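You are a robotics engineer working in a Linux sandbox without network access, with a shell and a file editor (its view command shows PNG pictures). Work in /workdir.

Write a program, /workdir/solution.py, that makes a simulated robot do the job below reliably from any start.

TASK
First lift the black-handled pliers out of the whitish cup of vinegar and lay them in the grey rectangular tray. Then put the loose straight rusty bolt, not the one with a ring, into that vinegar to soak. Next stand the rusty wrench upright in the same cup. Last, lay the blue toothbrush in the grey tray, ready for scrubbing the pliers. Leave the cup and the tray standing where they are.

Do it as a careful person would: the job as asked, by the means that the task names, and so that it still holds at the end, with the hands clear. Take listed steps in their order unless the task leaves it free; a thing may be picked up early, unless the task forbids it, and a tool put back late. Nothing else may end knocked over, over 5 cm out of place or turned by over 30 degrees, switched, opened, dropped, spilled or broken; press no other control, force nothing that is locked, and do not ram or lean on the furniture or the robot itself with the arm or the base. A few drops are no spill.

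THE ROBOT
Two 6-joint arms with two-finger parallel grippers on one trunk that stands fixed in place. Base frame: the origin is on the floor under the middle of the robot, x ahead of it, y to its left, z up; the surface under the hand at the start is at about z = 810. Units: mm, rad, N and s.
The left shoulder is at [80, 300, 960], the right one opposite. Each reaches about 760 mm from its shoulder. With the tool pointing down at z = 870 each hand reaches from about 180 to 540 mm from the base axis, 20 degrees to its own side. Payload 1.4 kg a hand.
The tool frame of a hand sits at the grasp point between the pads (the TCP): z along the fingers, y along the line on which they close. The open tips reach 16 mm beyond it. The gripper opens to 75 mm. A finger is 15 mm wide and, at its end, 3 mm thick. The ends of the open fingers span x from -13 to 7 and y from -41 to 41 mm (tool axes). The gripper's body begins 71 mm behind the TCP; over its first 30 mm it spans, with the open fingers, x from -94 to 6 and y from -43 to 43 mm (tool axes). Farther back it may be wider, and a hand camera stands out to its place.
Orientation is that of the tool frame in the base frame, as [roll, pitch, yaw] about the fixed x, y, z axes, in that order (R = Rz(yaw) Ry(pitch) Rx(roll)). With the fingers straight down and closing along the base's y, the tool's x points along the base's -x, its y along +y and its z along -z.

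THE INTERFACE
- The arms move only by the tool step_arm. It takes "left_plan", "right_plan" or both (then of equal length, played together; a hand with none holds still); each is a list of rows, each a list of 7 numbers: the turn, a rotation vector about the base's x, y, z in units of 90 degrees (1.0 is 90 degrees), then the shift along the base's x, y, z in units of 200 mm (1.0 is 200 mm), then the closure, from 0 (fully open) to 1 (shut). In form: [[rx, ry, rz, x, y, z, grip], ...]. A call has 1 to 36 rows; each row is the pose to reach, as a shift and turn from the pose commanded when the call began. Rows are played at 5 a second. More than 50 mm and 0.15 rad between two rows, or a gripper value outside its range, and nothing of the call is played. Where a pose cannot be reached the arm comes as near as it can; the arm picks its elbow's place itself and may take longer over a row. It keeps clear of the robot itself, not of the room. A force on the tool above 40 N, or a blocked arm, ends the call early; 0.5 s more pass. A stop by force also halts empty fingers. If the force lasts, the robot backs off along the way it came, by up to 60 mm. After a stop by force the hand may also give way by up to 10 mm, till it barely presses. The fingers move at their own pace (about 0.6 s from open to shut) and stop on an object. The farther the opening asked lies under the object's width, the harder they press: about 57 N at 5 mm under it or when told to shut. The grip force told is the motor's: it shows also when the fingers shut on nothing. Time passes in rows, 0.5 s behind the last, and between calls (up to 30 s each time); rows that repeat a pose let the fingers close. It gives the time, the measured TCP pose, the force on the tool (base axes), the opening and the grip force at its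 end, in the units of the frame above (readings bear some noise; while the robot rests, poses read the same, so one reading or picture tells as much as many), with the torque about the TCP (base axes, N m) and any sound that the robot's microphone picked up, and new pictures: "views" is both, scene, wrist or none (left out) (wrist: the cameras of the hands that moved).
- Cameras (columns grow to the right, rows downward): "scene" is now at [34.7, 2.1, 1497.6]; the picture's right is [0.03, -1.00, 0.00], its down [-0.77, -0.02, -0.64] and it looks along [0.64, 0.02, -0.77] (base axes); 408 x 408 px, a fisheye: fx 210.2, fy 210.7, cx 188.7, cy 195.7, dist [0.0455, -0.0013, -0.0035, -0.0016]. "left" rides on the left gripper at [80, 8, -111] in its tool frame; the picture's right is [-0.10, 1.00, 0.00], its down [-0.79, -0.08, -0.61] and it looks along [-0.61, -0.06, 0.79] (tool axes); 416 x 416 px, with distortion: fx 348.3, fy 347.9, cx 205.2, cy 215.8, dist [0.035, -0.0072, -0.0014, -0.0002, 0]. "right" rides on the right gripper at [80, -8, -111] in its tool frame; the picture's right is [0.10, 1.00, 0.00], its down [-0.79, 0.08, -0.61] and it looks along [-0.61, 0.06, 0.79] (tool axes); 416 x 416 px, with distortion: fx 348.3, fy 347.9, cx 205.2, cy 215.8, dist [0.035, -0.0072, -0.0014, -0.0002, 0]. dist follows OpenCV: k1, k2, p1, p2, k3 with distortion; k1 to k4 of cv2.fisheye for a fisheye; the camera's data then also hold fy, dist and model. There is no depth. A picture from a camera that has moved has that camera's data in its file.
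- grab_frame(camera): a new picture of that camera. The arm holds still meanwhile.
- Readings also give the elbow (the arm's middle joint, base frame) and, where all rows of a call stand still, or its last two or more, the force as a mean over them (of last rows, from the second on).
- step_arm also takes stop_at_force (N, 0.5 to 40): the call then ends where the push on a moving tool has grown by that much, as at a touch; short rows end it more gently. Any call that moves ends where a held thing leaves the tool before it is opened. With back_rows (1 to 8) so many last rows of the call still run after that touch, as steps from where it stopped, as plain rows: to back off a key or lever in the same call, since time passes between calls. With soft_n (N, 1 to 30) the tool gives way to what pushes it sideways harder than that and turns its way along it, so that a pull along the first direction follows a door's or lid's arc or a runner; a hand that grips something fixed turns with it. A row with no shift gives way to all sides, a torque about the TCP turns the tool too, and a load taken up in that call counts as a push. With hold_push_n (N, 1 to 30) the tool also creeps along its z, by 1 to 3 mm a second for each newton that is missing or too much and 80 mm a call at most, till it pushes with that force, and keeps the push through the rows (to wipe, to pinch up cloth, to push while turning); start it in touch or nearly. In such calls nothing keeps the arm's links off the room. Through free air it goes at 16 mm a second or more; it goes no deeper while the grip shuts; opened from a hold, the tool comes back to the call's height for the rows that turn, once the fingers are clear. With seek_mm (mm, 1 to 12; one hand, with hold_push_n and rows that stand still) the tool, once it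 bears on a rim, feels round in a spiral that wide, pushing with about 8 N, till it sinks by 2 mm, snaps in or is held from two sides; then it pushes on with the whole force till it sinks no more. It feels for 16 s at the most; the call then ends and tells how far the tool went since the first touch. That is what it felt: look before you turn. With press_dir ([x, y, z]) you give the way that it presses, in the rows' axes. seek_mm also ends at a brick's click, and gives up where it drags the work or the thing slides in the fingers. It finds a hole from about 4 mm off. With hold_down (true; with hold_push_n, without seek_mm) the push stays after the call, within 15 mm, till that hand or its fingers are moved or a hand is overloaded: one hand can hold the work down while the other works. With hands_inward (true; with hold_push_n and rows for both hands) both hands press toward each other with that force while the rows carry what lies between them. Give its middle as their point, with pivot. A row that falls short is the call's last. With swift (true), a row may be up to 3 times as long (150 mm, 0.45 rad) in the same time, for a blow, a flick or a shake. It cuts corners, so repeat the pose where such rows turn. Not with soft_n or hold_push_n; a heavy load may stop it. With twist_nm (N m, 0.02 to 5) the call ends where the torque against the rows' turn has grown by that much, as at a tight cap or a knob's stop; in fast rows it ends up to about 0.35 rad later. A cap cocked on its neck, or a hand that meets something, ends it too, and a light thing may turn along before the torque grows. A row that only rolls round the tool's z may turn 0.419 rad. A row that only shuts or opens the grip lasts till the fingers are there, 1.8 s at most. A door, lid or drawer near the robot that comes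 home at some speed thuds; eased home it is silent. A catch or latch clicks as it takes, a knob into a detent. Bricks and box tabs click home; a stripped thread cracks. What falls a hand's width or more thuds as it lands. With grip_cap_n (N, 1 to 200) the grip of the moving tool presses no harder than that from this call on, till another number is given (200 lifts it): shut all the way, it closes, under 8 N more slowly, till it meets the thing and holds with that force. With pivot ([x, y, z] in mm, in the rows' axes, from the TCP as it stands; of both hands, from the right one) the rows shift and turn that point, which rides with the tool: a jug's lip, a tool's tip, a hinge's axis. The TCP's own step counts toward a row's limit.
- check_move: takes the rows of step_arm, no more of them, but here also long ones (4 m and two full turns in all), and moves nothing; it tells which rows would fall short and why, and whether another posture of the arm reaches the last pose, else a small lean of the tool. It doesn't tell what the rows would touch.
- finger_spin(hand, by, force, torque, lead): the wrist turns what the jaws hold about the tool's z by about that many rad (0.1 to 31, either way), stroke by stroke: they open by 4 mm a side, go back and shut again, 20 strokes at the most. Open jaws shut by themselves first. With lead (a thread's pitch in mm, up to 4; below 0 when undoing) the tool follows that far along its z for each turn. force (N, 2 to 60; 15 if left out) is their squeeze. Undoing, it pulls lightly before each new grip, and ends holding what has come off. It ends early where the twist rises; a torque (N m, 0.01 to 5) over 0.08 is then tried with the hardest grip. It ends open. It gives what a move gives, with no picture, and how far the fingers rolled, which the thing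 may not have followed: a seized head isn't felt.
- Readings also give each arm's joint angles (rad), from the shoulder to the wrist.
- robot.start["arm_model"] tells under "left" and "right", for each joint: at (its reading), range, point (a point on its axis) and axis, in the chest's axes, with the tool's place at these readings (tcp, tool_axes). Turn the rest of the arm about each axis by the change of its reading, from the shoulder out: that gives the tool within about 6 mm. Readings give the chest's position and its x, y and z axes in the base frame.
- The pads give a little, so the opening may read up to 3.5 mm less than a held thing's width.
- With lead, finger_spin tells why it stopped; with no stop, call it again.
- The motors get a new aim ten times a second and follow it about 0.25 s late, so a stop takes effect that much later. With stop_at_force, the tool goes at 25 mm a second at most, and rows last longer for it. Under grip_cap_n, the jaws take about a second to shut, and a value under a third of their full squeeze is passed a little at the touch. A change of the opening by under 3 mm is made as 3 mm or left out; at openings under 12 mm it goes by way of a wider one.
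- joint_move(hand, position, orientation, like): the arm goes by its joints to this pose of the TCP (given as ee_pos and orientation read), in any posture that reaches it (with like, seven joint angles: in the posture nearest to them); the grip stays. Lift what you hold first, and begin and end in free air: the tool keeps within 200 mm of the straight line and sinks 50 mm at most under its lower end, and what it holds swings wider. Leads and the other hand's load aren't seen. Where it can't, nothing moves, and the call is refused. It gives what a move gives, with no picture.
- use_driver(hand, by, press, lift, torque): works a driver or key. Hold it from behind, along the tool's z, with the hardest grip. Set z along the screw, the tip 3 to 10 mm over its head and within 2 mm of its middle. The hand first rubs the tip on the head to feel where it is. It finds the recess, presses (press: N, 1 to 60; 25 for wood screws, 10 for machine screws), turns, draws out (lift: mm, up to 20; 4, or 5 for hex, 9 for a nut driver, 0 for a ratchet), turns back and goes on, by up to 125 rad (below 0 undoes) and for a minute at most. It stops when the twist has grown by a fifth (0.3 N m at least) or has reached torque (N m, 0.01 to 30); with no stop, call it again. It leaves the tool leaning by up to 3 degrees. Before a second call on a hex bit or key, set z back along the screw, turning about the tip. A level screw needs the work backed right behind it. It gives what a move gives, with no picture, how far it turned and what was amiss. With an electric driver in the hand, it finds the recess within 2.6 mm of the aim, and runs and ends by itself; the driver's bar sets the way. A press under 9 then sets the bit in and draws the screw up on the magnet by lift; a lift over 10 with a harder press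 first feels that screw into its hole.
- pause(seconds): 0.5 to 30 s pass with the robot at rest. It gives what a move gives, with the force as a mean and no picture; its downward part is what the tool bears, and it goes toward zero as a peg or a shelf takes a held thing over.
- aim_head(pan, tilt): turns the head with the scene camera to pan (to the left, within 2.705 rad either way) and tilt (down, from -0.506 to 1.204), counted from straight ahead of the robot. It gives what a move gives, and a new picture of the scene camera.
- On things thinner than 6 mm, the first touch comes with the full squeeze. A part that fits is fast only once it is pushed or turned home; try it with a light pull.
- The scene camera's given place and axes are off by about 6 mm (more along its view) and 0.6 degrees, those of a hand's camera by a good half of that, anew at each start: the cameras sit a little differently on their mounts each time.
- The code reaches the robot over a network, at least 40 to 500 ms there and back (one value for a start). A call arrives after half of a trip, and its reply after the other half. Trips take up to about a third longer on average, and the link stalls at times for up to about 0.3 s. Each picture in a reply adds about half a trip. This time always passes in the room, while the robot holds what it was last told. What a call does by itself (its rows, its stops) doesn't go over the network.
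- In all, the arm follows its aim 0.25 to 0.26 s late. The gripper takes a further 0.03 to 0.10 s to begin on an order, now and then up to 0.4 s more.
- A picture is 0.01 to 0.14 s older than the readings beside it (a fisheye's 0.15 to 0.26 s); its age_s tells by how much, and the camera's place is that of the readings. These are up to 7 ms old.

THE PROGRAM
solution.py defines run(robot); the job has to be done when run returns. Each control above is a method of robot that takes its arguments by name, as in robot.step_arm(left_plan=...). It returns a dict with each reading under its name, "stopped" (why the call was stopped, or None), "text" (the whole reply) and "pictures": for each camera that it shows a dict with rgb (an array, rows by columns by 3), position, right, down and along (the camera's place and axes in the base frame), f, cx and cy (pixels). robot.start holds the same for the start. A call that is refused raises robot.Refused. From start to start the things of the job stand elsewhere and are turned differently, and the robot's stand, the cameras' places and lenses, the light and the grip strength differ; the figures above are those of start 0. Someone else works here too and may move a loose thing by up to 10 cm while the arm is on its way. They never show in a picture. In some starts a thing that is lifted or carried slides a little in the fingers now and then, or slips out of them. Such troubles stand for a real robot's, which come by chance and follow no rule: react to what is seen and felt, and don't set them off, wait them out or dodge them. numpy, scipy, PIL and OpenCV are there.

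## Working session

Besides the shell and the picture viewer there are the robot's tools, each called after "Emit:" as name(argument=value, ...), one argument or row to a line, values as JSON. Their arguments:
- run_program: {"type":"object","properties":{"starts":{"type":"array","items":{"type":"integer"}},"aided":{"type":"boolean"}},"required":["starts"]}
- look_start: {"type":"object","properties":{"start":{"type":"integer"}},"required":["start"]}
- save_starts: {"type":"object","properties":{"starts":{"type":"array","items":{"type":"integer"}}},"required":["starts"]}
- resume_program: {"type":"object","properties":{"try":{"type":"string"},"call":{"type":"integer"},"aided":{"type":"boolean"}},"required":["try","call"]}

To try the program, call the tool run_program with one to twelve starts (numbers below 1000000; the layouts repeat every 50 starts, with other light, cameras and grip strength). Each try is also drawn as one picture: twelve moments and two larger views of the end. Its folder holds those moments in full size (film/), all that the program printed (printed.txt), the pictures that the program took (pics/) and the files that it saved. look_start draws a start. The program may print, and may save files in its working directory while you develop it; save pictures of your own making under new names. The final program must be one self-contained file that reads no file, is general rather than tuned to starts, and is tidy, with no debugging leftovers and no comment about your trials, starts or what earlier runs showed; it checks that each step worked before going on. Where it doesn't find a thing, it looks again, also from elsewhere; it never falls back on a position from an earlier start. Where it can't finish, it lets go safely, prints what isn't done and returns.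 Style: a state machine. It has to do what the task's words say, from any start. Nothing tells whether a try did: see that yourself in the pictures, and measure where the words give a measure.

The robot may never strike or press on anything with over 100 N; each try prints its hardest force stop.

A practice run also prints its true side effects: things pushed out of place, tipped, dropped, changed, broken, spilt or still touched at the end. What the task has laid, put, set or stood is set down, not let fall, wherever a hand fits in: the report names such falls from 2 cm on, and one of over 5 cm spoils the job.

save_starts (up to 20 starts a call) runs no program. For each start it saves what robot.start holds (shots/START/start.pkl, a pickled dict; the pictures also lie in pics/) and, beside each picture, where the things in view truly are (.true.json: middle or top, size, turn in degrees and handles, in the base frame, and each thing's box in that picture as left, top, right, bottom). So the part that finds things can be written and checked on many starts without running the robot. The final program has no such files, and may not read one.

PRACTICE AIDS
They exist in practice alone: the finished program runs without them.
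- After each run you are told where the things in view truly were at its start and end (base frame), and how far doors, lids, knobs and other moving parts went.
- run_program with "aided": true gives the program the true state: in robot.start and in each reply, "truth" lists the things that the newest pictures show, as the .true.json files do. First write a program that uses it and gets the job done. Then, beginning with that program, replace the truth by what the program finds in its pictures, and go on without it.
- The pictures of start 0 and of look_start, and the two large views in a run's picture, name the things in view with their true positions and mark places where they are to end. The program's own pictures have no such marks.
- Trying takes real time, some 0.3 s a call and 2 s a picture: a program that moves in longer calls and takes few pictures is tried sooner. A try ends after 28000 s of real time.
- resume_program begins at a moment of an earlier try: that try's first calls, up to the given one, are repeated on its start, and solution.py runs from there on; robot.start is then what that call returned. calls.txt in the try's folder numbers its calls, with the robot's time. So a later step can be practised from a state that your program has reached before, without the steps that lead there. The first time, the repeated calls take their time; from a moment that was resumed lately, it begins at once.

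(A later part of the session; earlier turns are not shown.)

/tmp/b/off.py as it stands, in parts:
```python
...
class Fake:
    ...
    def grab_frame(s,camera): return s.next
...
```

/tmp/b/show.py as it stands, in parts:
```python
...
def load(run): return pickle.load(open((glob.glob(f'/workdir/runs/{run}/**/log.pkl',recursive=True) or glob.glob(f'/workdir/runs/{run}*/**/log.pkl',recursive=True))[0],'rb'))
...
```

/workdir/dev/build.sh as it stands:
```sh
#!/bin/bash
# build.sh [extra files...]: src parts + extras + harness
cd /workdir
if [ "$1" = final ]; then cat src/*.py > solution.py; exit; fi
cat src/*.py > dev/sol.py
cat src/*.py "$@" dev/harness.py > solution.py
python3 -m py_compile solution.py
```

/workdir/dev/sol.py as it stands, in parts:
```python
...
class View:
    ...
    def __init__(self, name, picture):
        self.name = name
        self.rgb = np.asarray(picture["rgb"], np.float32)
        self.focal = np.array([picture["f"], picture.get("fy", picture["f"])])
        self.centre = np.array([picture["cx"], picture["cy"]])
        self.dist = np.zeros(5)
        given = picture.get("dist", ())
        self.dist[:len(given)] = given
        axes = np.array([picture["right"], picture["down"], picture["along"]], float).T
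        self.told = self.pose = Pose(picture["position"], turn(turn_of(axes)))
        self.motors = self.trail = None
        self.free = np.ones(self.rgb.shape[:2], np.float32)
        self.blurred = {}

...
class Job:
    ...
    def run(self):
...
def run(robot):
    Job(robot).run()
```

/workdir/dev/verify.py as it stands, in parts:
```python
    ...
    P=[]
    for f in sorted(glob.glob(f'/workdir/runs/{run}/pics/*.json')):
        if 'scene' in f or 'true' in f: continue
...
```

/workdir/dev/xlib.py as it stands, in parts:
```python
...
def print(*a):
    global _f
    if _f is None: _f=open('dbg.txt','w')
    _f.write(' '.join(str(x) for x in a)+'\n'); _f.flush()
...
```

Emit:
run_program(
  starts=[79117,761066,190658,44000,232449],
  aided=false,
)

```text
start 79117: the program ran to its end; ended at 469 s after 183 calls; force stops 0; side effects: none; picture: runs/038_start79117/film.png
truly, at the start (base frame, mm): long-nose pliers middle [734.0, 154.0, 889.0], turned -155.0 degrees; soaking tray middle [725.0, -160.0, 832.0], turned 90.0 degrees; coach bolt middle [567.0, -5.0, 822.0], turned 93.0 degrees; fish print cup middle [723.0, 160.0, 877.0], turned -90.0 degrees; old wrench middle [464.0, 182.0, 814.0], turned -40.0 degrees; blue toothbrush middle [549.0, -284.0, 818.0], turned -137.0 degrees; pliers handle middle [725.0, 178.0, 893.0], turned to -0.0 degrees (shut 0.0, open 42.0)
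truly, at the end (base frame, mm): long-nose pliers middle [757.0, -183.0, 819.0], turned -92.0 degrees; soaking tray middle [726.0, -159.0, 832.0], turned 90.0 degrees; fish print cup middle [724.0, 160.0, 877.0], turned -90.0 degrees; blue toothbrush middle [698.0, -159.0, 822.0], turned -93.0 degrees; green toothbrush middle [640.0, -500.0, 818.0], turned -70.0 degrees
truly, parts that move: pliers handle turns from 0 (shut) to 42 (open) degrees: -0 at the start, -0 to -0 on the way, -0 at the end
Done: the pliers into the tray.
Done: the bolt into the cup.
Done: the wrench into the cup.
Done: the toothbrush into the tray.

start 761066: the program ran to its end; ended at 538 s after 190 calls; force stops 0; side effects: none; picture: runs/038_start761066/film.png
truly, at the start (base frame, mm): long-nose pliers middle [500.0, 154.0, 889.0], turned -155.0 degrees; soaking tray middle [489.0, -128.0, 832.0], turned 100.0 degrees; coach bolt middle [331.0, -40.0, 822.0], turned 64.0 degrees; fish print cup middle [489.0, 160.0, 877.0], turned -90.0 degrees; old wrench middle [387.0, 313.0, 814.0], turned 160.0 degrees; soak cup top [489.0, 160.0, 814.0], turned -90.0 degrees; blue toothbrush middle [332.0, -209.0, 818.0], turned -75.0 degrees; pliers handle middle [491.0, 178.0, 893.0], turned to -0.0 degrees (shut 0.0, open 42.0); eye bolt middle [529.0, 450.0, 814.0], turned -60.0 degrees; green toothbrush middle [590.0, -500.0, 818.0], turned -70.0 degrees; hinge middle [542.0, 576.0, 813.0], turned -15.0 degrees; rinse cup middle [719.0, -150.0, 877.0], turned -60.0 degrees
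truly, at the end (base frame, mm): long-nose pliers middle [522.0, -135.0, 819.0], turned -64.0 degrees; soaking tray middle [488.0, -128.0, 832.0], turned 100.0 degrees; fish print cup middle [489.0, 160.0, 877.0], turned -90.0 degrees; old wrench middle [498.0, 129.0, 899.0], turned 113.0 degrees; soak cup top [489.0, 160.0, 814.0], turned -90.0 degrees; blue toothbrush middle [463.0, -134.0, 822.0], turned 109.0 degrees; eye bolt middle [529.0, 450.0, 814.0], turned -60.0 degrees; hinge middle [542.0, 576.0, 813.0], turned -15.0 degrees; green toothbrush middle [590.0, -500.0, 818.0], turned -70.0 degrees
truly, parts that move: pliers handle turns from 0 (shut) to 42 (open) degrees: -0 at the start, -0 to -0 on the way, -0 at the end; dial turns from 0 (shut) to 355 (open) degrees: 0 at the start, 0 to 0 on the way, 0 at the end
Done: the pliers into the tray.
Done: the bolt into the cup.
Done: the wrench into the cup.
Done: the toothbrush into the tray.

start 190658: the program ran to its end; ended at 443 s after 171 calls; force stops 0; side effects: none; picture: runs/038_start190658/film.png
truly, at the start (base frame, mm): long-nose pliers middle [641.0, 124.0, 889.0], turned -155.0 degrees; soaking tray middle [657.0, -87.0, 832.0], turned -69.0 degrees; coach bolt middle [496.0, -176.0, 822.0], turned -41.0 degrees; fish print cup middle [630.0, 130.0, 877.0], turned -90.0 degrees; old wrench middle [543.0, 309.0, 814.0], turned -5.0 degrees; soak cup top [630.0, 130.0, 814.0], turned -90.0 degrees; blue toothbrush middle [399.0, -348.0, 818.0], turned 35.0 degrees; pliers handle middle [632.0, 148.0, 893.0], turned to -0.0 degrees (shut 0.0, open 42.0); green toothbrush middle [640.0, -600.0, 818.0], turned -70.0 degrees; hinge middle [683.0, 546.0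, 813.0], turned -15.0 degrees
truly, at the end (base frame, mm): long-nose pliers middle [683.0, -80.0, 819.0], turned -76.0 degrees; soaking tray middle [656.0, -87.0, 832.0], turned -68.0 degrees; fish print cup middle [630.0, 130.0, 877.0], turned -90.0 degrees; old wrench middle [643.0, 117.0, 893.0], turned -3.0 degrees; soak cup top [630.0, 130.0, 814.0], turned -90.0 degrees; blue toothbrush middle [635.0, -79.0, 822.0], turned 118.0 degrees; green toothbrush middle [640.0, -600.0, 818.0], turned -70.0 degrees
truly, parts that move: pliers handle turns from 0 (shut) to 42 (open) degrees: -0 at the start, -0 to -0 on the way, -0 at the end; dial turns from 0 (shut) to 355 (open) degrees: 0 at the start, 0 to 0 on the way, 0 at the end
Done: the pliers into the tray.
Done: the bolt into the cup.
Done: the wrench into the cup.
Done: the toothbrush into the tray.

start 44000: the program ran to its end; ended at 425 s after 166 calls; force stops 0; side effects: none; picture: runs/038_start44000/film.png
truly, at the start (base frame, mm): long-nose pliers middle [678.0, 54.0, 889.0], turned -155.0 degrees; soaking tray middle [692.0, -139.0, 832.0], turned 69.0 degrees; coach bolt middle [487.0, -144.0, 822.0], turned 37.0 degrees; fish print cup middle [667.0, 60.0, 877.0], turned -90.0 degrees; old wrench middle [457.0, 0.0, 814.0], turned 79.0 degrees; blue toothbrush middle [647.0, -404.0, 818.0], turned 46.0 degrees; green toothbrush middle [590.0, -600.0, 818.0], turned -70.0 degrees
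truly, at the end (base frame, mm): long-nose pliers middle [699.0, -149.0, 819.0], turned 75.0 degrees; soaking tray middle [692.0, -139.0, 832.0], turned 69.0 degrees; fish print cup middle [668.0, 61.0, 877.0], turned -90.0 degrees; old wrench middle [639.0, 76.0, 899.0], turned 158.0 degrees; blue toothbrush middle [673.0, -134.0, 822.0], turned 73.0 degrees; green toothbrush middle [590.0, -600.0, 818.0], turned -70.0 degrees
truly, parts that move: pliers handle turns from 0 (shut) to 42 (open) degrees: -0 at the start, -0 to -0 on the way, 0 at the end
Done: the pliers into the tray.
Done: the bolt into the cup.
Done: the wrench into the cup.
Done: the toothbrush into the tray.

start 232449: the program ran to its end; ended at 447 s after 157 calls; force stops 0; side effects: none; picture: runs/038_start232449/film.png
truly, at the start (base frame, mm): long-nose pliers middle [591.0, 165.0, 889.0], turned -155.0 degrees; soaking tray middle [600.0, -7.0, 832.0], turned 174.0 degrees; coach bolt middle [310.0, 62.0, 822.0], turned 143.0 degrees; fish print cup middle [580.0, 171.0, 877.0], turned -90.0 degrees; old wrench middle [537.0, 266.0, 814.0], turned 178.0 degrees; soak cup top [580.0, 171.0, 814.0], turned -90.0 degrees; blue toothbrush middle [539.0, -322.0, 818.0], turned -62.0 degrees; pliers handle middle [582.0, 189.0, 893.0], turned to -0.0 degrees (shut 0.0, open 42.0); green toothbrush middle [590.0, -550.0, 818.0], turned -70.0 degrees; hinge middle [633.0, 587.0, 813.0], turned -15.0 degrees; rinse cup middle [810.0, -139.0, 877.0], turned -60.0 degrees
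truly, at the end (base frame, mm): long-nose pliers middle [582.0, -4.0, 819.0], turned 173.0 degrees; soaking tray middle [600.0, -7.0, 832.0], turned 174.0 degrees; fish print cup middle [581.0, 171.0, 877.0], turned -90.0 degrees; old wrench middle [593.0, 150.0, 896.0], turned 79.0 degrees; soak cup top [581.0, 171.0, 814.0], turned -90.0 degrees; blue toothbrush middle [582.0, -30.0, 822.0], turned -13.0 degrees; green toothbrush middle [590.0, -550.0, 818.0], turned -70.0 degrees; eye bolt middle [620.0, 461.0, 814.0], turned -60.0 degrees; hinge middle [633.0, 587.0, 813.0], turned -15.0 degrees
truly, parts that move: pliers handle turns from 0 (shut) to 42 (open) degrees: -0 at the start, -0 to -0 on the way, -0 at the end
Done: the pliers into the tray.
Done: the bolt into the cup.
Done: the wrench into the cup.
Done: the toothbrush into the tray.
```

```bash
cd /workdir; python3 dev/verify.py 038_start79117:724,160,726,-159 038_start761066:489,160,488,-128 038_start190658:630,130,656,-87 038_start44000:668,61,692,-139 038_start232449:581,171,600,-7; ls runs/038_start79117/film
```

```text
00_0s.png
01_18s.png
02_48s.png
03_71s.png
04_112s.png
05_145s.png
06_182s.png
07_220s.png
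08_268s.png
09_323s.png
10_402s.png
11_469s.png
```

View /tmp/s.png

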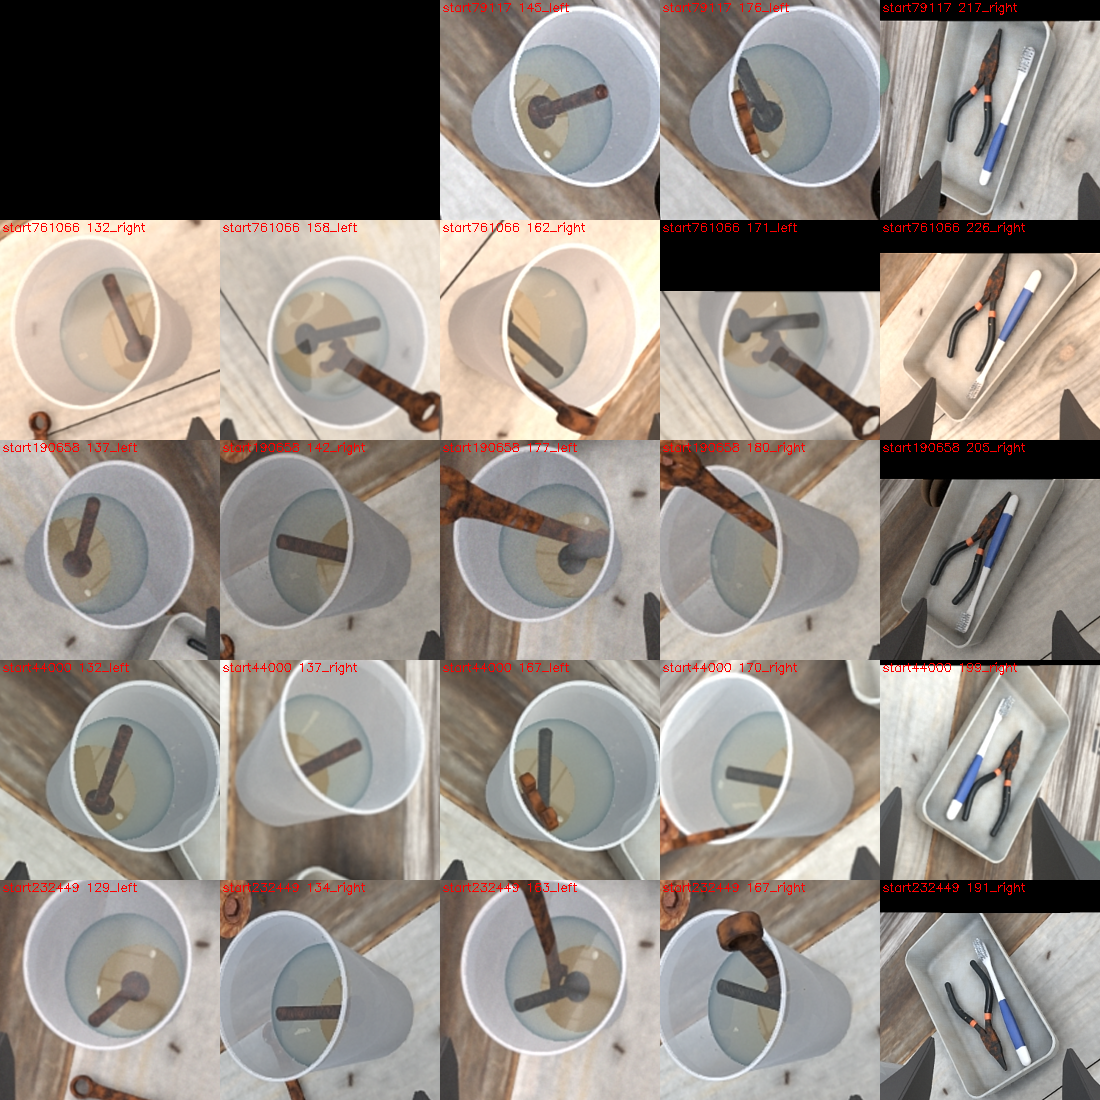

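View /workdir/runs/038_start79117/film.png

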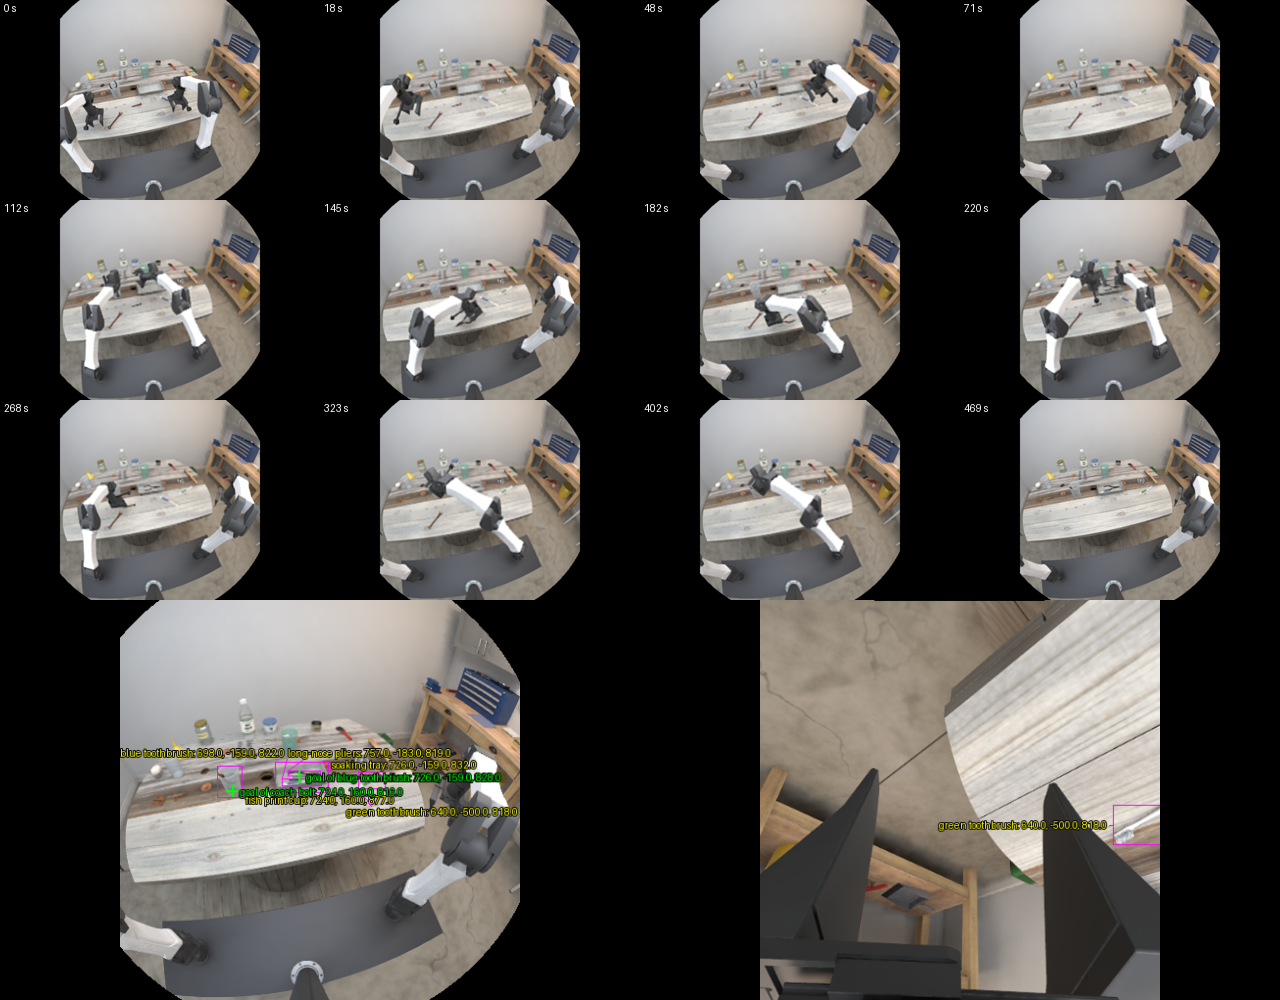

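```bash
cd /workdir; python3 - <<'E'
import glob,json,cv2,numpy as np
def crops(run,c,mm,S=300):
    out=[]
    for f in sorted(glob.glob(f'runs/{run}/pics/*.json')):
        if 'scene' in f or 'true' in f: continue
        j=json.load(open(f)); d=np.array(c)-j['position']; l=np.array([d@j['right'],d@j['down'],d@j['along']])
        if l[2]<50: continue
        u=l[:2]/l[2]*j['f']+[j['cx'],j['cy']]
        if 20<u[0]<396 and 10<u[1]<260:
            s=S/2/(mm*j['f']/l[2]); im=cv2.warpAffine(cv2.imread(f[:-5]+'.png'),np.array([[s,0,S/2-s*u[0]],[0,s,S/2-s*u[1]]]),(S,S),flags=cv2.INTER_CUBIC)
            cv2.putText(im,run.split('_')[1]+' '+f.split('/')[-1][:-5],(2,11),0,.4,(0,0,255),1); out.append(im)
    return out
a=crops('038_start79117',(724,160,910),120)[-3:]
e=cv2.imread('runs/038_start79117/film/11_469s.png'); k=e.shape[0]/400; x,y=int(110*k),int(175*k); r=int(35*k)
a.append(cv2.resize(e[y-r:y+r,x-r:x+r],(300,300),interpolation=cv2.INTER_CUBIC))
b=crops('038_start190658',(630,130,900),110)[-4:]
P='runs/037_start612321/pics/'
c=[cv2.resize(cv2.imread(P+n+'.png'),(300,300),interpolation=cv2.INTER_AREA) for n in('114_left','125_left','130_right','145_left')]
cv2.imwrite('/tmp/s.png',np.vstack([np.hstack(r) for r in(a,b,c)]))
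E
```

```text
(no output)
```

View /tmp/s.png

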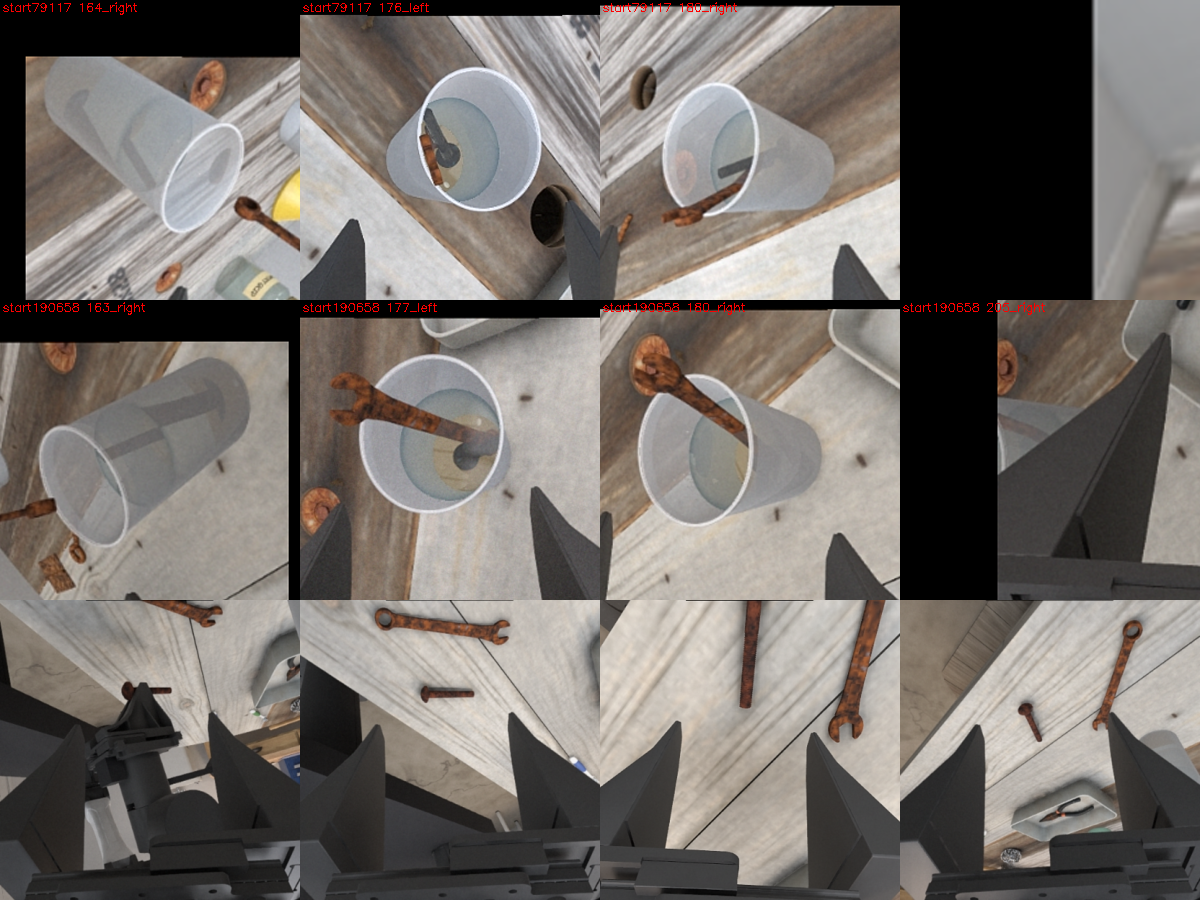

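```bash
cd /workdir; cat src/30_arm.py | sed -n 60,218p; cat > solution.py <<'E'
import cv2
def run(robot):
    s=robot.start
    print(s.get('stopped'), s['right_ee_pos'], s['right_orientation'], s['right_opening'], s['right_contact_force'])
    r=robot.grab_frame(camera='right')
    print([(x['name'],x['centre'],x['yaw']) for x in r['truth'] if 'bolt' in x['name'] or 'wrench' in x['name']])
    cv2.imwrite('probe.png',r['pictures']['right']['rgb'][...,::-1])
E
```

```text
    @property
    def pose(self):
        return self.tool(self.joints)

    @property
    def opening(self):
        return self.rig.reply[f"{self.side}_opening"]

    @property
    def is_empty(self):
        return self.opening < 2.5

    def slack(self, q):
        """How far the joints are from their limits; below 0 they cannot be reached."""
        motors = q - self.bias(q)
        margin = np.minimum(motors - JOINT_LOW, JOINT_HIGH - motors)
        margin[..., 2] = np.minimum(margin[..., 2], q[..., 2] - JOINT_LOW[2])
        return margin.min(-1)

    def sag(self, q):
        """The extra command that carries the load."""
        height = forward(self.side, q).p[..., None, 2]
        rise = forward(self.side, q[..., None, :] + 1e-4 * np.eye(6)).p[..., 2] - height
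        return (self.held.weight if self.held else 0) * rise / 1e-4 / STIFFNESS

    def send(self, commands):
        """Plays motor commands, one per row. Raises Trouble if the robot stops them or cuts them short."""
        while len(commands):
            rows, commands = commands[:36], commands[36:]
            start, poses = forward(self.side, self.command), forward(self.side, rows)
            plan = np.c_[turn_of(poses.R @ start.R.T) / (90 * DEG), (poses.p - start.p) / 200,
                         np.full(len(rows), self.closure)]
            reply = self.rig.call("step_arm", **{f"{self.side}_plan": plan.tolist()})
            self.command = rows[-1]
            if reply["stopped"]:
                self.start_afresh()
                # At a long reach, friction alone leaves the tool so far behind that it counts as blocked.
                at_end = not len(commands) and f"row {len(rows)} " in reply["stopped"]
                if not (at_end and "blocked" in reply["stopped"] and np.abs(rows[-1] - self.motors).max() < MOST_LAG):
                    raise Trouble(f"the {self.side} arm {reply['stopped']}")
            elif "out of reach" in reply["text"]:    # the robot's own commanded pose is unknown now: set it
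                self.start_afresh()
                self.rig.call("joint_move", hand=self.side, position=reply[f"{self.side}_ee_pos"],
                              orientation=reply[f"{self.side}_orientation"], like=reply[f"{self.side}_joint angles"])
                if np.abs((rows[-1] - self.command) * LEVER).max() > 15:
                    raise Trouble(f"the {self.side} arm fell short")
            if self.held and self.is_empty:
                raise Trouble(f"the {self.held.name} slipped out")

    def start_afresh(self):
        self.command, self.trail, self.trim = self.motors, np.zeros(6), np.zeros(6)

    def strides(self, path):
        """The length of each step of a joint path, a turn counting as much as a row allows."""
        poses = forward(self.side, path)
        return np.maximum(norm(np.diff(poses.p, axis=0)), 330 * norm(turn_of(poses.R[1:] @ flipped(poses.R[:-1]))))

    def spaced(self, path, step):
        """A joint path cut into steps of at most so many mm, slower at both ends."""
        length = np.r_[0, np.cumsum(self.strides(path) + 1e-6)]
        count = math.ceil(length[-1] / step) + 1
        shares = np.minimum(1, 0.5 * np.minimum(np.arange(count) + 1, count - np.arange(count)))
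        marks = np.cumsum(shares) / shares.sum() * length[-1]
        return np.stack([np.interp(marks, length, path[:, j]) for j in range(6)], -1)

    def follow(self, path, speed):
        """Moves along a joint path, making up for the load and the joints' friction."""
        here = self.joints
        path = self.spaced(np.vstack([here, path]), SPEED[speed])
        trails = []
        for move in np.diff(np.vstack([here, path]), axis=0):
            self.trail = np.clip(self.trail + np.clip(move * LEVER / 0.7, -1, 1), -1, 1)
            trails.append(self.trail)
        trails = np.array(trails)
        self.ease_into(path - self.bias(path, trails) + self.sag(path) + self.trim + FRICTION * trails)

    def ease_into(self, commands):
        """Sends commands, with rows put in wherever a step would be too long."""
        commands = np.vstack([self.command, np.clip(commands, JOINT_LOW - 0.035, JOINT_HIGH + 0.035)])
        while len(long := np.flatnonzero(self.strides(commands) > 46)):
            commands = np.insert(commands, long + 1, (commands[long] + commands[long + 1]) / 2, axis=0)
        self.send(commands[1:])

    def settle(self, goal, within=2.0, tries=4):
        """Corrects the command until the fingers rest at the goal pose."""
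        q = self.solve(goal)
        for _ in range(tries):
            if norm(self.pose.p - goal.p) <= within:
                break
            before, error = self.motors, q - self.joints
            error[np.abs(error) * LEVER < within / 2] = 0
            push, lag = np.sign(error), self.command - before - self.sag(q) - self.trim
            breakaway = np.clip(FRICTION - push * lag, 0.1 * FRICTION, 2 * FRICTION)
            self.ease_into(np.array([self.command + 0.8 * error + push * breakaway] * 2))
            self.trail = np.clip(self.trail + (self.motors - before) / (0.15 * DEG), -1, 1)
            if self.held:
                self.trim = np.clip(self.trim + 0.4 * error, -1.5 * DEG, 1.5 * DEG)

    def relax(self):
        """Commands the arm to where it is, so that it neither presses nor springs when it lets go."""
        self.trim = np.zeros(6)
        self.ease_into(self.motors[None])

    def line(self, goal):
        """The joint path that takes the tool straight to a pose."""
        start = self.pose
        span = max(norm(goal.p - start.p), 200 * norm(turn_of(goal.R @ start.R.T)))
        return self.solve(start.towards(goal, np.linspace(0, 1, int(span / 5) + 2)))

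    def glide(self, goal):
        path = self.line(goal)
        if self.slack(path[1:]).min() < -0.12:
            raise Trouble(f"the {self.side} arm cannot go straight there")
        self.follow(path, "slow")

    def grip(self, opening, rows=4):
        """Moves the fingers, with a second call if pressing on something ends the first."""
        self.closure = float(np.clip(1 - opening / FULL_OPENING, 0, 1))
        with suppress(Trouble):
            return self.send(np.array([self.command] * rows))
        self.send(np.array([self.command] * rows))

    def camera_pose(self, motors, trail):
        return self.tool(motors + self.bias(motors, trail)) @ self.mount

    def links(self, q):
        """Balls that fill the upper arm, the forearm and the wrist."""
        knots = chain(self.side, q)[1] @ self.base.R.T + self.base.p
        share = np.linspace(0.2, 1, 5)[:, None]
        centres = np.concatenate([knots[..., i, None, :] * (1 - share) + knots[..., i + 1, None, :] * share
                                  for i in range(3)], -2)
        return centres, np.full(centres.shape[-2], 40.0)

    def look(self):
        view = View(self.side, self.rig.robot.grab_frame(camera=self.side)["pictures"][self.side])
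        view.motors, view.trail = inverse(self.side, view.told @ self.told_mount.inverse()), self.trail
        view.pose = self.camera_pose(view.motors, view.trail)
        mask_hand(view, view.pose @ self.mount.inverse(), self.opening)
        return view


class Rig:
    """The robot: its arms and its latest readings."""

    def __init__(self, robot):
        self.robot, self.reply = robot, robot.start
        self.arms = {side: Arm(self, side) for side in SIDES}

    def call(self, control, **arguments):
        try:
            self.reply = getattr(self.robot, control)(**arguments)
        except self.robot.Refused as refusal:
            raise Trouble(f"a move was refused: {refusal}") from None
        return self.reply

    def other(self, arm):
        return next(a for a in self.arms.values() if a is not arm)
```

Emit:
resume_program(
  try="037_start612321",
  call=123,
  aided=true,
)

```text
start 612321: the program ran to its end; ended at 367 s after 1 calls; force stops 0; side effects: none; picture: runs/039_start612321/film.png
truly, at the start (base frame, mm): long-nose pliers middle [591.0, 66.0, 889.0], turned -155.0 degrees; soaking tray middle [615.0, -204.0, 832.0], turned 86.0 degrees; coach bolt middle [452.0, -129.0, 822.0], turned 163.0 degrees; fish print cup middle [580.0, 72.0, 877.0], turned -90.0 degrees; old wrench middle [425.0, 94.0, 814.0], turned -52.0 degrees; blue toothbrush middle [454.0, -439.0, 818.0], turned -86.0 degrees; pliers handle middle [582.0, 90.0, 893.0], turned to -0.0 degrees (shut 0.0, open 42.0); green toothbrush middle [590.0, -550.0, 818.0], turned -70.0 degrees; rinse cup middle [810.0, -238.0, 877.0], turned -60.0 degrees; plain cup middle [800.0, 412.0, 877.0], turned -90.0 degrees
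truly, at the end (base frame, mm): soaking tray middle [615.0, -204.0, 832.0], turned 85.0 degrees; coach bolt middle [384.0, -40.0, 817.0], turned -37.0 degrees; fish print cup middle [580.0, 72.0, 877.0], turned -90.0 degrees; old wrench middle [425.0, 94.0, 814.0], turned -52.0 degrees; hinge middle [633.0, 488.0, 813.0], turned -15.0 degrees; eye bolt middle [620.0, 362.0, 814.0], turned -60.0 degrees; rinse cup middle [810.0, -238.0, 877.0], turned -60.0 degrees
truly, parts that move: pliers handle turns from 0 (shut) to 42 (open) degrees: -0 at the start, -0 to -0 on the way, -0 at the end
None [407.3, -51.4, 829.6] [3.063, -0.167, 2.58] 29.0 [7.6, 1.8, 5.1]
[('coach bolt', [384.0, -40.0, 817.0], -37.0), ('old wrench', [425.0, 94.0, 814.0], -52.0)]
```

```bash
cd /workdir; cp solution.py dev/probe.py; dev/build.sh final; cmp solution.py dev/final_v3.py && cmp solution.py runs/038_start44000/solution.py && echo restored; python3 - <<'E'
import cv2,numpy as np
P='runs/037_start612321/pics/'
cv2.imwrite('/tmp/s.png',np.hstack([cv2.imread(P+'130_right.png'),cv2.imread('runs/039_start612321/probe.png'),cv2.imread(P+'150_right.png')]))
E
```

```text
restored
```

View /tmp/s.png

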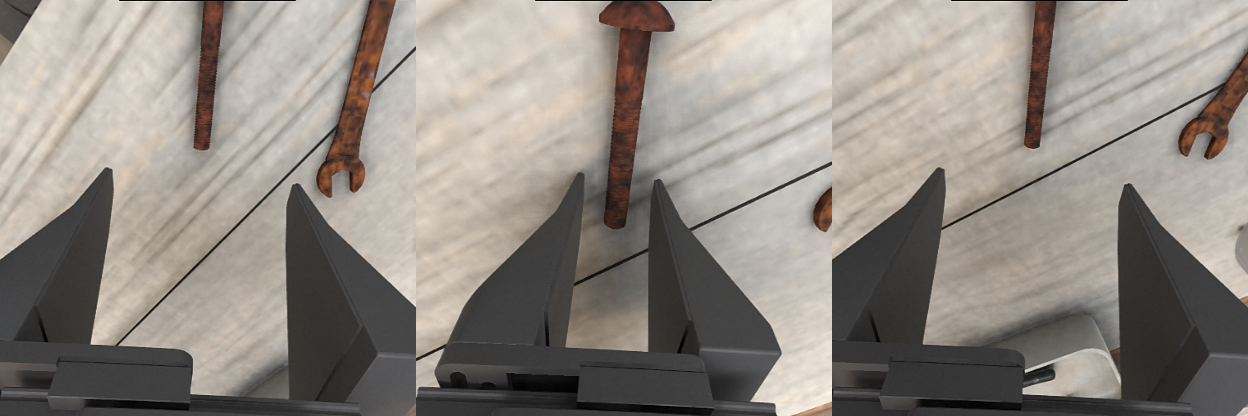

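Emit:
run_program(
  starts=[911160,871906,44929,814641,123205],
  aided=false,
)

```text
start 911160: the program ran to its end; ended at 491 s after 175 calls; force stops 0; side effects: none; picture: runs/040_start911160/film.png
truly, at the start (base frame, mm): long-nose pliers middle [691.0, 55.0, 889.0], turned -155.0 degrees; soaking tray middle [689.0, -231.0, 832.0], turned -77.0 degrees; coach bolt middle [439.0, -103.0, 822.0], turned -139.0 degrees; fish print cup middle [680.0, 61.0, 877.0], turned -90.0 degrees; old wrench middle [546.0, 254.0, 814.0], turned -129.0 degrees; blue toothbrush middle [403.0, -342.0, 818.0], turned 94.0 degrees
truly, at the end (base frame, mm): long-nose pliers middle [714.0, -200.0, 819.0], turned -50.0 degrees; soaking tray middle [689.0, -231.0, 832.0], turned -77.0 degrees; fish print cup middle [680.0, 61.0, 877.0], turned -90.0 degrees; old wrench middle [679.0, 77.0, 893.0], turned 57.0 degrees; blue toothbrush middle [706.0, -211.0, 830.0], turned -63.0 degrees
truly, parts that move: pliers handle turns from 0 (shut) to 42 (open) degrees: -0 at the start, -0 to -0 on the way, 0 at the end
Done: the pliers into the tray.
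Done: the bolt into the cup.
Done: the wrench into the cup.
Done: the toothbrush into the tray.

start 871906: the program ran to its end; ended at 513 s after 187 calls; force stops 0; side effects: none; picture: runs/040_start871906/film.png
truly, at the start (base frame, mm): long-nose pliers middle [591.0, 123.0, 889.0], turned -155.0 degrees; soaking tray middle [651.0, -56.0, 832.0], turned -83.0 degrees; coach bolt middle [436.0, 35.0, 822.0], turned -92.0 degrees; fish print cup middle [580.0, 129.0, 877.0], turned -90.0 degrees; old wrench middle [478.0, 245.0, 814.0], turned -75.0 degrees; blue toothbrush middle [520.0, -328.0, 818.0], turned 47.0 degrees; green toothbrush middle [590.0, -600.0, 818.0], turned -70.0 degrees; rinse cup middle [810.0, -181.0, 877.0], turned -60.0 degrees; plain cup middle [800.0, 469.0, 877.0], turned -90.0 degrees
truly, at the end (base frame, mm): long-nose pliers middle [686.0, -73.0, 819.0], turned -85.0 degrees; soaking tray middle [652.0, -56.0, 832.0], turned -83.0 degrees; fish print cup middle [580.0, 129.0, 877.0], turned -90.0 degrees; blue toothbrush middle [644.0, -71.0, 822.0], turned 106.0 degrees; green toothbrush middle [590.0, -600.0, 818.0], turned -70.0 degrees; hinge middle [633.0, 545.0, 813.0], turned -15.0 degrees
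truly, parts that move: pliers handle turns from 0 (shut) to 42 (open) degrees: -0 at the start, -0 to -0 on the way, 0 at the end
Done: the pliers into the tray.
Done: the bolt into the cup.
Trouble in PICK: the left arm stopped in row 7 (left hand): the held thing left the tool; the commanded pose is now the measured one.
Done: the wrench into the cup.
Done: the toothbrush into the tray.

start 44929: the program ran to its end; ended at 1070 s after 382 calls; force stops 0; side effects: pliers was dropped, not set down; long-nose pliers was let fall 68 cm into its place; picture: runs/040_start44929/film.png
truly, at the start (base frame, mm): long-nose pliers middle [540.0, 54.0, 889.0], turned -155.0 degrees; soaking tray middle [556.0, -207.0, 832.0], turned 84.0 degrees; coach bolt middle [327.0, -167.0, 822.0], turned 26.0 degrees; fish print cup middle [529.0, 60.0, 877.0], turned -90.0 degrees; old wrench middle [386.0, 93.0, 814.0], turned -126.0 degrees; blue toothbrush middle [410.0, -364.0, 818.0], turned -74.0 degrees; eye bolt middle [569.0, 350.0, 814.0], turned -60.0 degrees; pliers handle middle [531.0, 78.0, 893.0], turned to -0.0 degrees (shut 0.0, open 42.0); hinge middle [582.0, 476.0, 813.0], turned -15.0 degrees; dry leaf scrap middle [727.0, 175.0, 811.0], turned -90.0 degrees; rinse cup middle [759.0, -250.0, 877.0], turned -60.0 degrees; plain cup middle [749.0, 400.0, 877.0], turned -90.0 degrees
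truly, at the end (base frame, mm): soaking tray middle [556.0, -207.0, 832.0], turned 84.0 degrees; coach bolt middle [327.0, -167.0, 822.0], turned 26.0 degrees; fish print cup middle [529.0, 60.0, 877.0], turned -90.0 degrees; old wrench middle [386.0, 93.0, 814.0], turned -126.0 degrees; soak cup top [529.0, 60.0, 814.0], turned -90.0 degrees; blue toothbrush middle [410.0, -364.0, 818.0], turned -74.0 degrees; green toothbrush middle [590.0, -600.0, 818.0], turned -70.0 degrees; hinge middle [582.0, 476.0, 813.0], turned -15.0 degrees; eye bolt middle [569.0, 350.0, 814.0], turned -60.0 degrees
truly, parts that move: pliers handle turns from 0 (shut) to 42 (open) degrees: -0 at the start, -0 to -0 on the way, -0 at the end; dial turns from 0 (shut) to 355 (open) degrees: 0 at the start, 0 to 0 on the way, 0 at the end
Trouble in SEEK: the left arm fell short.
Trouble in SEEK: the left arm fell short.
Trouble in SURVEY: the pliers was not found.
Trouble in SEEK: the left arm fell short.
Trouble in SEEK: the left arm fell short.
Trouble in SURVEY: the pliers was not found.
Trouble in SURVEY: the pliers was not found.
Trouble in SEEK: the left arm fell short.
Trouble in SEEK: the left arm fell short.
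Trouble in SURVEY: the pliers was not found.
Trouble in SURVEY: the pliers was not found.
Not done: the pliers into the tray.
Not done: the bolt into the cup.
Not done: the wrench into the cup.
Not done: the toothbrush into the tray.

start 814641: the program ran to its end; ended at 518 s after 178 calls; force stops 0; side effects: none; picture: runs/040_start814641/film.png
truly, at the start (base frame, mm): long-nose pliers middle [683.0, 104.0, 889.0], turned -155.0 degrees; soaking tray middle [693.0, -213.0, 832.0], turned 133.0 degrees; coach bolt middle [453.0, -28.0, 822.0], turned -20.0 degrees; fish print cup middle [672.0, 110.0, 877.0], turned -90.0 degrees; old wrench middle [406.0, 186.0, 814.0], turned 9.0 degrees; blue toothbrush middle [452.0, -284.0, 818.0], turned -51.0 degrees; green toothbrush middle [590.0, -550.0, 818.0], turned -70.0 degrees; pliers handle middle [674.0, 128.0, 893.0], turned to -0.0 degrees (shut 0.0, open 42.0)
truly, at the end (base frame, mm): long-nose pliers middle [706.0, -180.0, 819.0], turned -47.0 degrees; soaking tray middle [693.0, -213.0, 832.0], turned 133.0 degrees; fish print cup middle [671.0, 110.0, 877.0], turned -91.0 degrees; old wrench middle [676.0, 92.0, 893.0], turned -35.0 degrees; blue toothbrush middle [675.0, -220.0, 822.0], turned -33.0 degrees; green toothbrush middle [590.0, -550.0, 818.0], turned -70.0 degrees
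truly, parts that move: pliers handle turns from 0 (shut) to 42 (open) degrees: -0 at the start, -0 to -0 on the way, -0 at the end
Done: the pliers into the tray.
Done: the bolt into the cup.
Done: the wrench into the cup.
Done: the toothbrush into the tray.

start 123205: the program ran to its end; ended at 485 s after 173 calls; force stops 0; side effects: none; picture: runs/040_start123205/film.png
truly, at the start (base frame, mm): long-nose pliers middle [591.0, 79.0, 889.0], turned -155.0 degrees; soaking tray middle [606.0, -153.0, 832.0], turned 100.0 degrees; coach bolt middle [357.0, -110.0, 822.0], turned 174.0 degrees; fish print cup middle [580.0, 85.0, 877.0], turned -90.0 degrees; old wrench middle [471.0, 229.0, 814.0], turned 147.0 degrees; blue toothbrush middle [414.0, -389.0, 818.0], turned 158.0 degrees; eye bolt middle [620.0, 375.0, 814.0], turned -60.0 degrees; pliers handle middle [582.0, 103.0, 893.0], turned to -0.0 degrees (shut 0.0, open 42.0); green toothbrush middle [590.0, -500.0, 818.0], turned -70.0 degrees; hinge middle [633.0, 501.0, 813.0], turned -15.0 degrees; dry leaf scrap middle [727.0, 275.0, 811.0], turned -90.0 degrees; rinse cup middle [810.0, -225.0, 877.0], turned -60.0 degrees; plain cup middle [800.0, 425.0, 877.0], turned -90.0 degrees
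truly, at the end (base frame, mm): long-nose pliers middle [623.0, -170.0, 819.0], turned 105.0 degrees; soaking tray middle [608.0, -151.0, 832.0], turned 102.0 degrees; fish print cup middle [580.0, 85.0, 877.0], turned -90.0 degrees; old wrench middle [611.0, 69.0, 899.0], turned 173.0 degrees; soak cup top [580.0, 85.0, 814.0], turned -90.0 degrees; blue toothbrush middle [597.0, -153.0, 822.0], turned 88.0 degrees; green toothbrush middle [590.0, -500.0, 818.0], turned -70.0 degrees; hinge middle [633.0, 501.0, 813.0], turned -15.0 degrees; eye bolt middle [620.0, 375.0, 814.0], turned -60.0 degrees
truly, parts that move: pliers handle turns from 0 (shut) to 42 (open) degrees: -0 at the start, -0 to -0 on the way, -0 at the end
Done: the pliers into the tray.
Trouble in PICK: the fingers closed to 0 mm on the bolt.
Done: the bolt into the cup.
Done: the wrench into the cup.
Done: the toothbrush into the tray.
```

```bash
cd /workdir; cmp solution.py dev/final_v3.py && echo final-in-place; cd runs/040_start44929; ls film; ls pics | grep png | head -32 | tr '\n' ' '; echo; awk '$1>=34 && $1<=72' calls.txt | cut -c1-100 | tr '\n' ';'
```

```text
final-in-place
00_0s.png
01_41s.png
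02_71s.png
03_131s.png
04_166s.png
05_232s.png
06_306s.png
07_436s.png
08_562s.png
09_804s.png
10_945s.png
11_1070s.png
000_left.png 000_right.png 000_scene.png 008_left.png 010_left.png 013_left.png 015_left.png 018_left.png 020_left.png 023_left.png 025_left.png 029_right.png 031_right.png 034_right.png 036_right.png 039_right.png 041_right.png 044_right.png 046_right.png 053_right.png 054_left.png 074_left.png 081_left.png 083_left.png 087_right.png 091_left.png 093_left.png 095_left.png 098_left.png 100_left.png 102_left.png 105_left.png 
34 62.7 s step_arm;35 62.8 s grab_frame;36 67.0 s step_arm;37 67.0 s grab_frame;38 71.4 s step_arm;39 96.7 s step_arm;40 103.9 s step_arm;41 104.0 s grab_frame;42 104.3 s grab_frame;43 106.5 s step_arm;44 108.1 s step_arm;45 110.1 s step_arm;46 116.6 s step_arm;47 123.2 s step_arm;48 130.7 s step_arm;49 138.5 s step_arm;50 141.1 s step_arm;51 141.9 s step_arm;52 143.5 s step_arm;53 145.6 s step_arm;54 147.0 s step_arm;55 149.7 s step_arm;56 149.8 s grab_frame;57 152.2 s step_arm;58 153.0 s joint_move;59 154.3 s step_arm;60 155.1 s joint_move;61 157.1 s step_arm;62 157.3 s grab_frame;63 160.1 s step_arm;64 160.2 s grab_frame;65 165.6 s step_arm;66 170.7 s step_arm;67 170.8 s grab_frame;68 176.8 s step_arm;69 179.0 s step_arm;70 179.1 s grab_frame;71 181.1 s step_arm;72 181.2 s grab_frame;
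```

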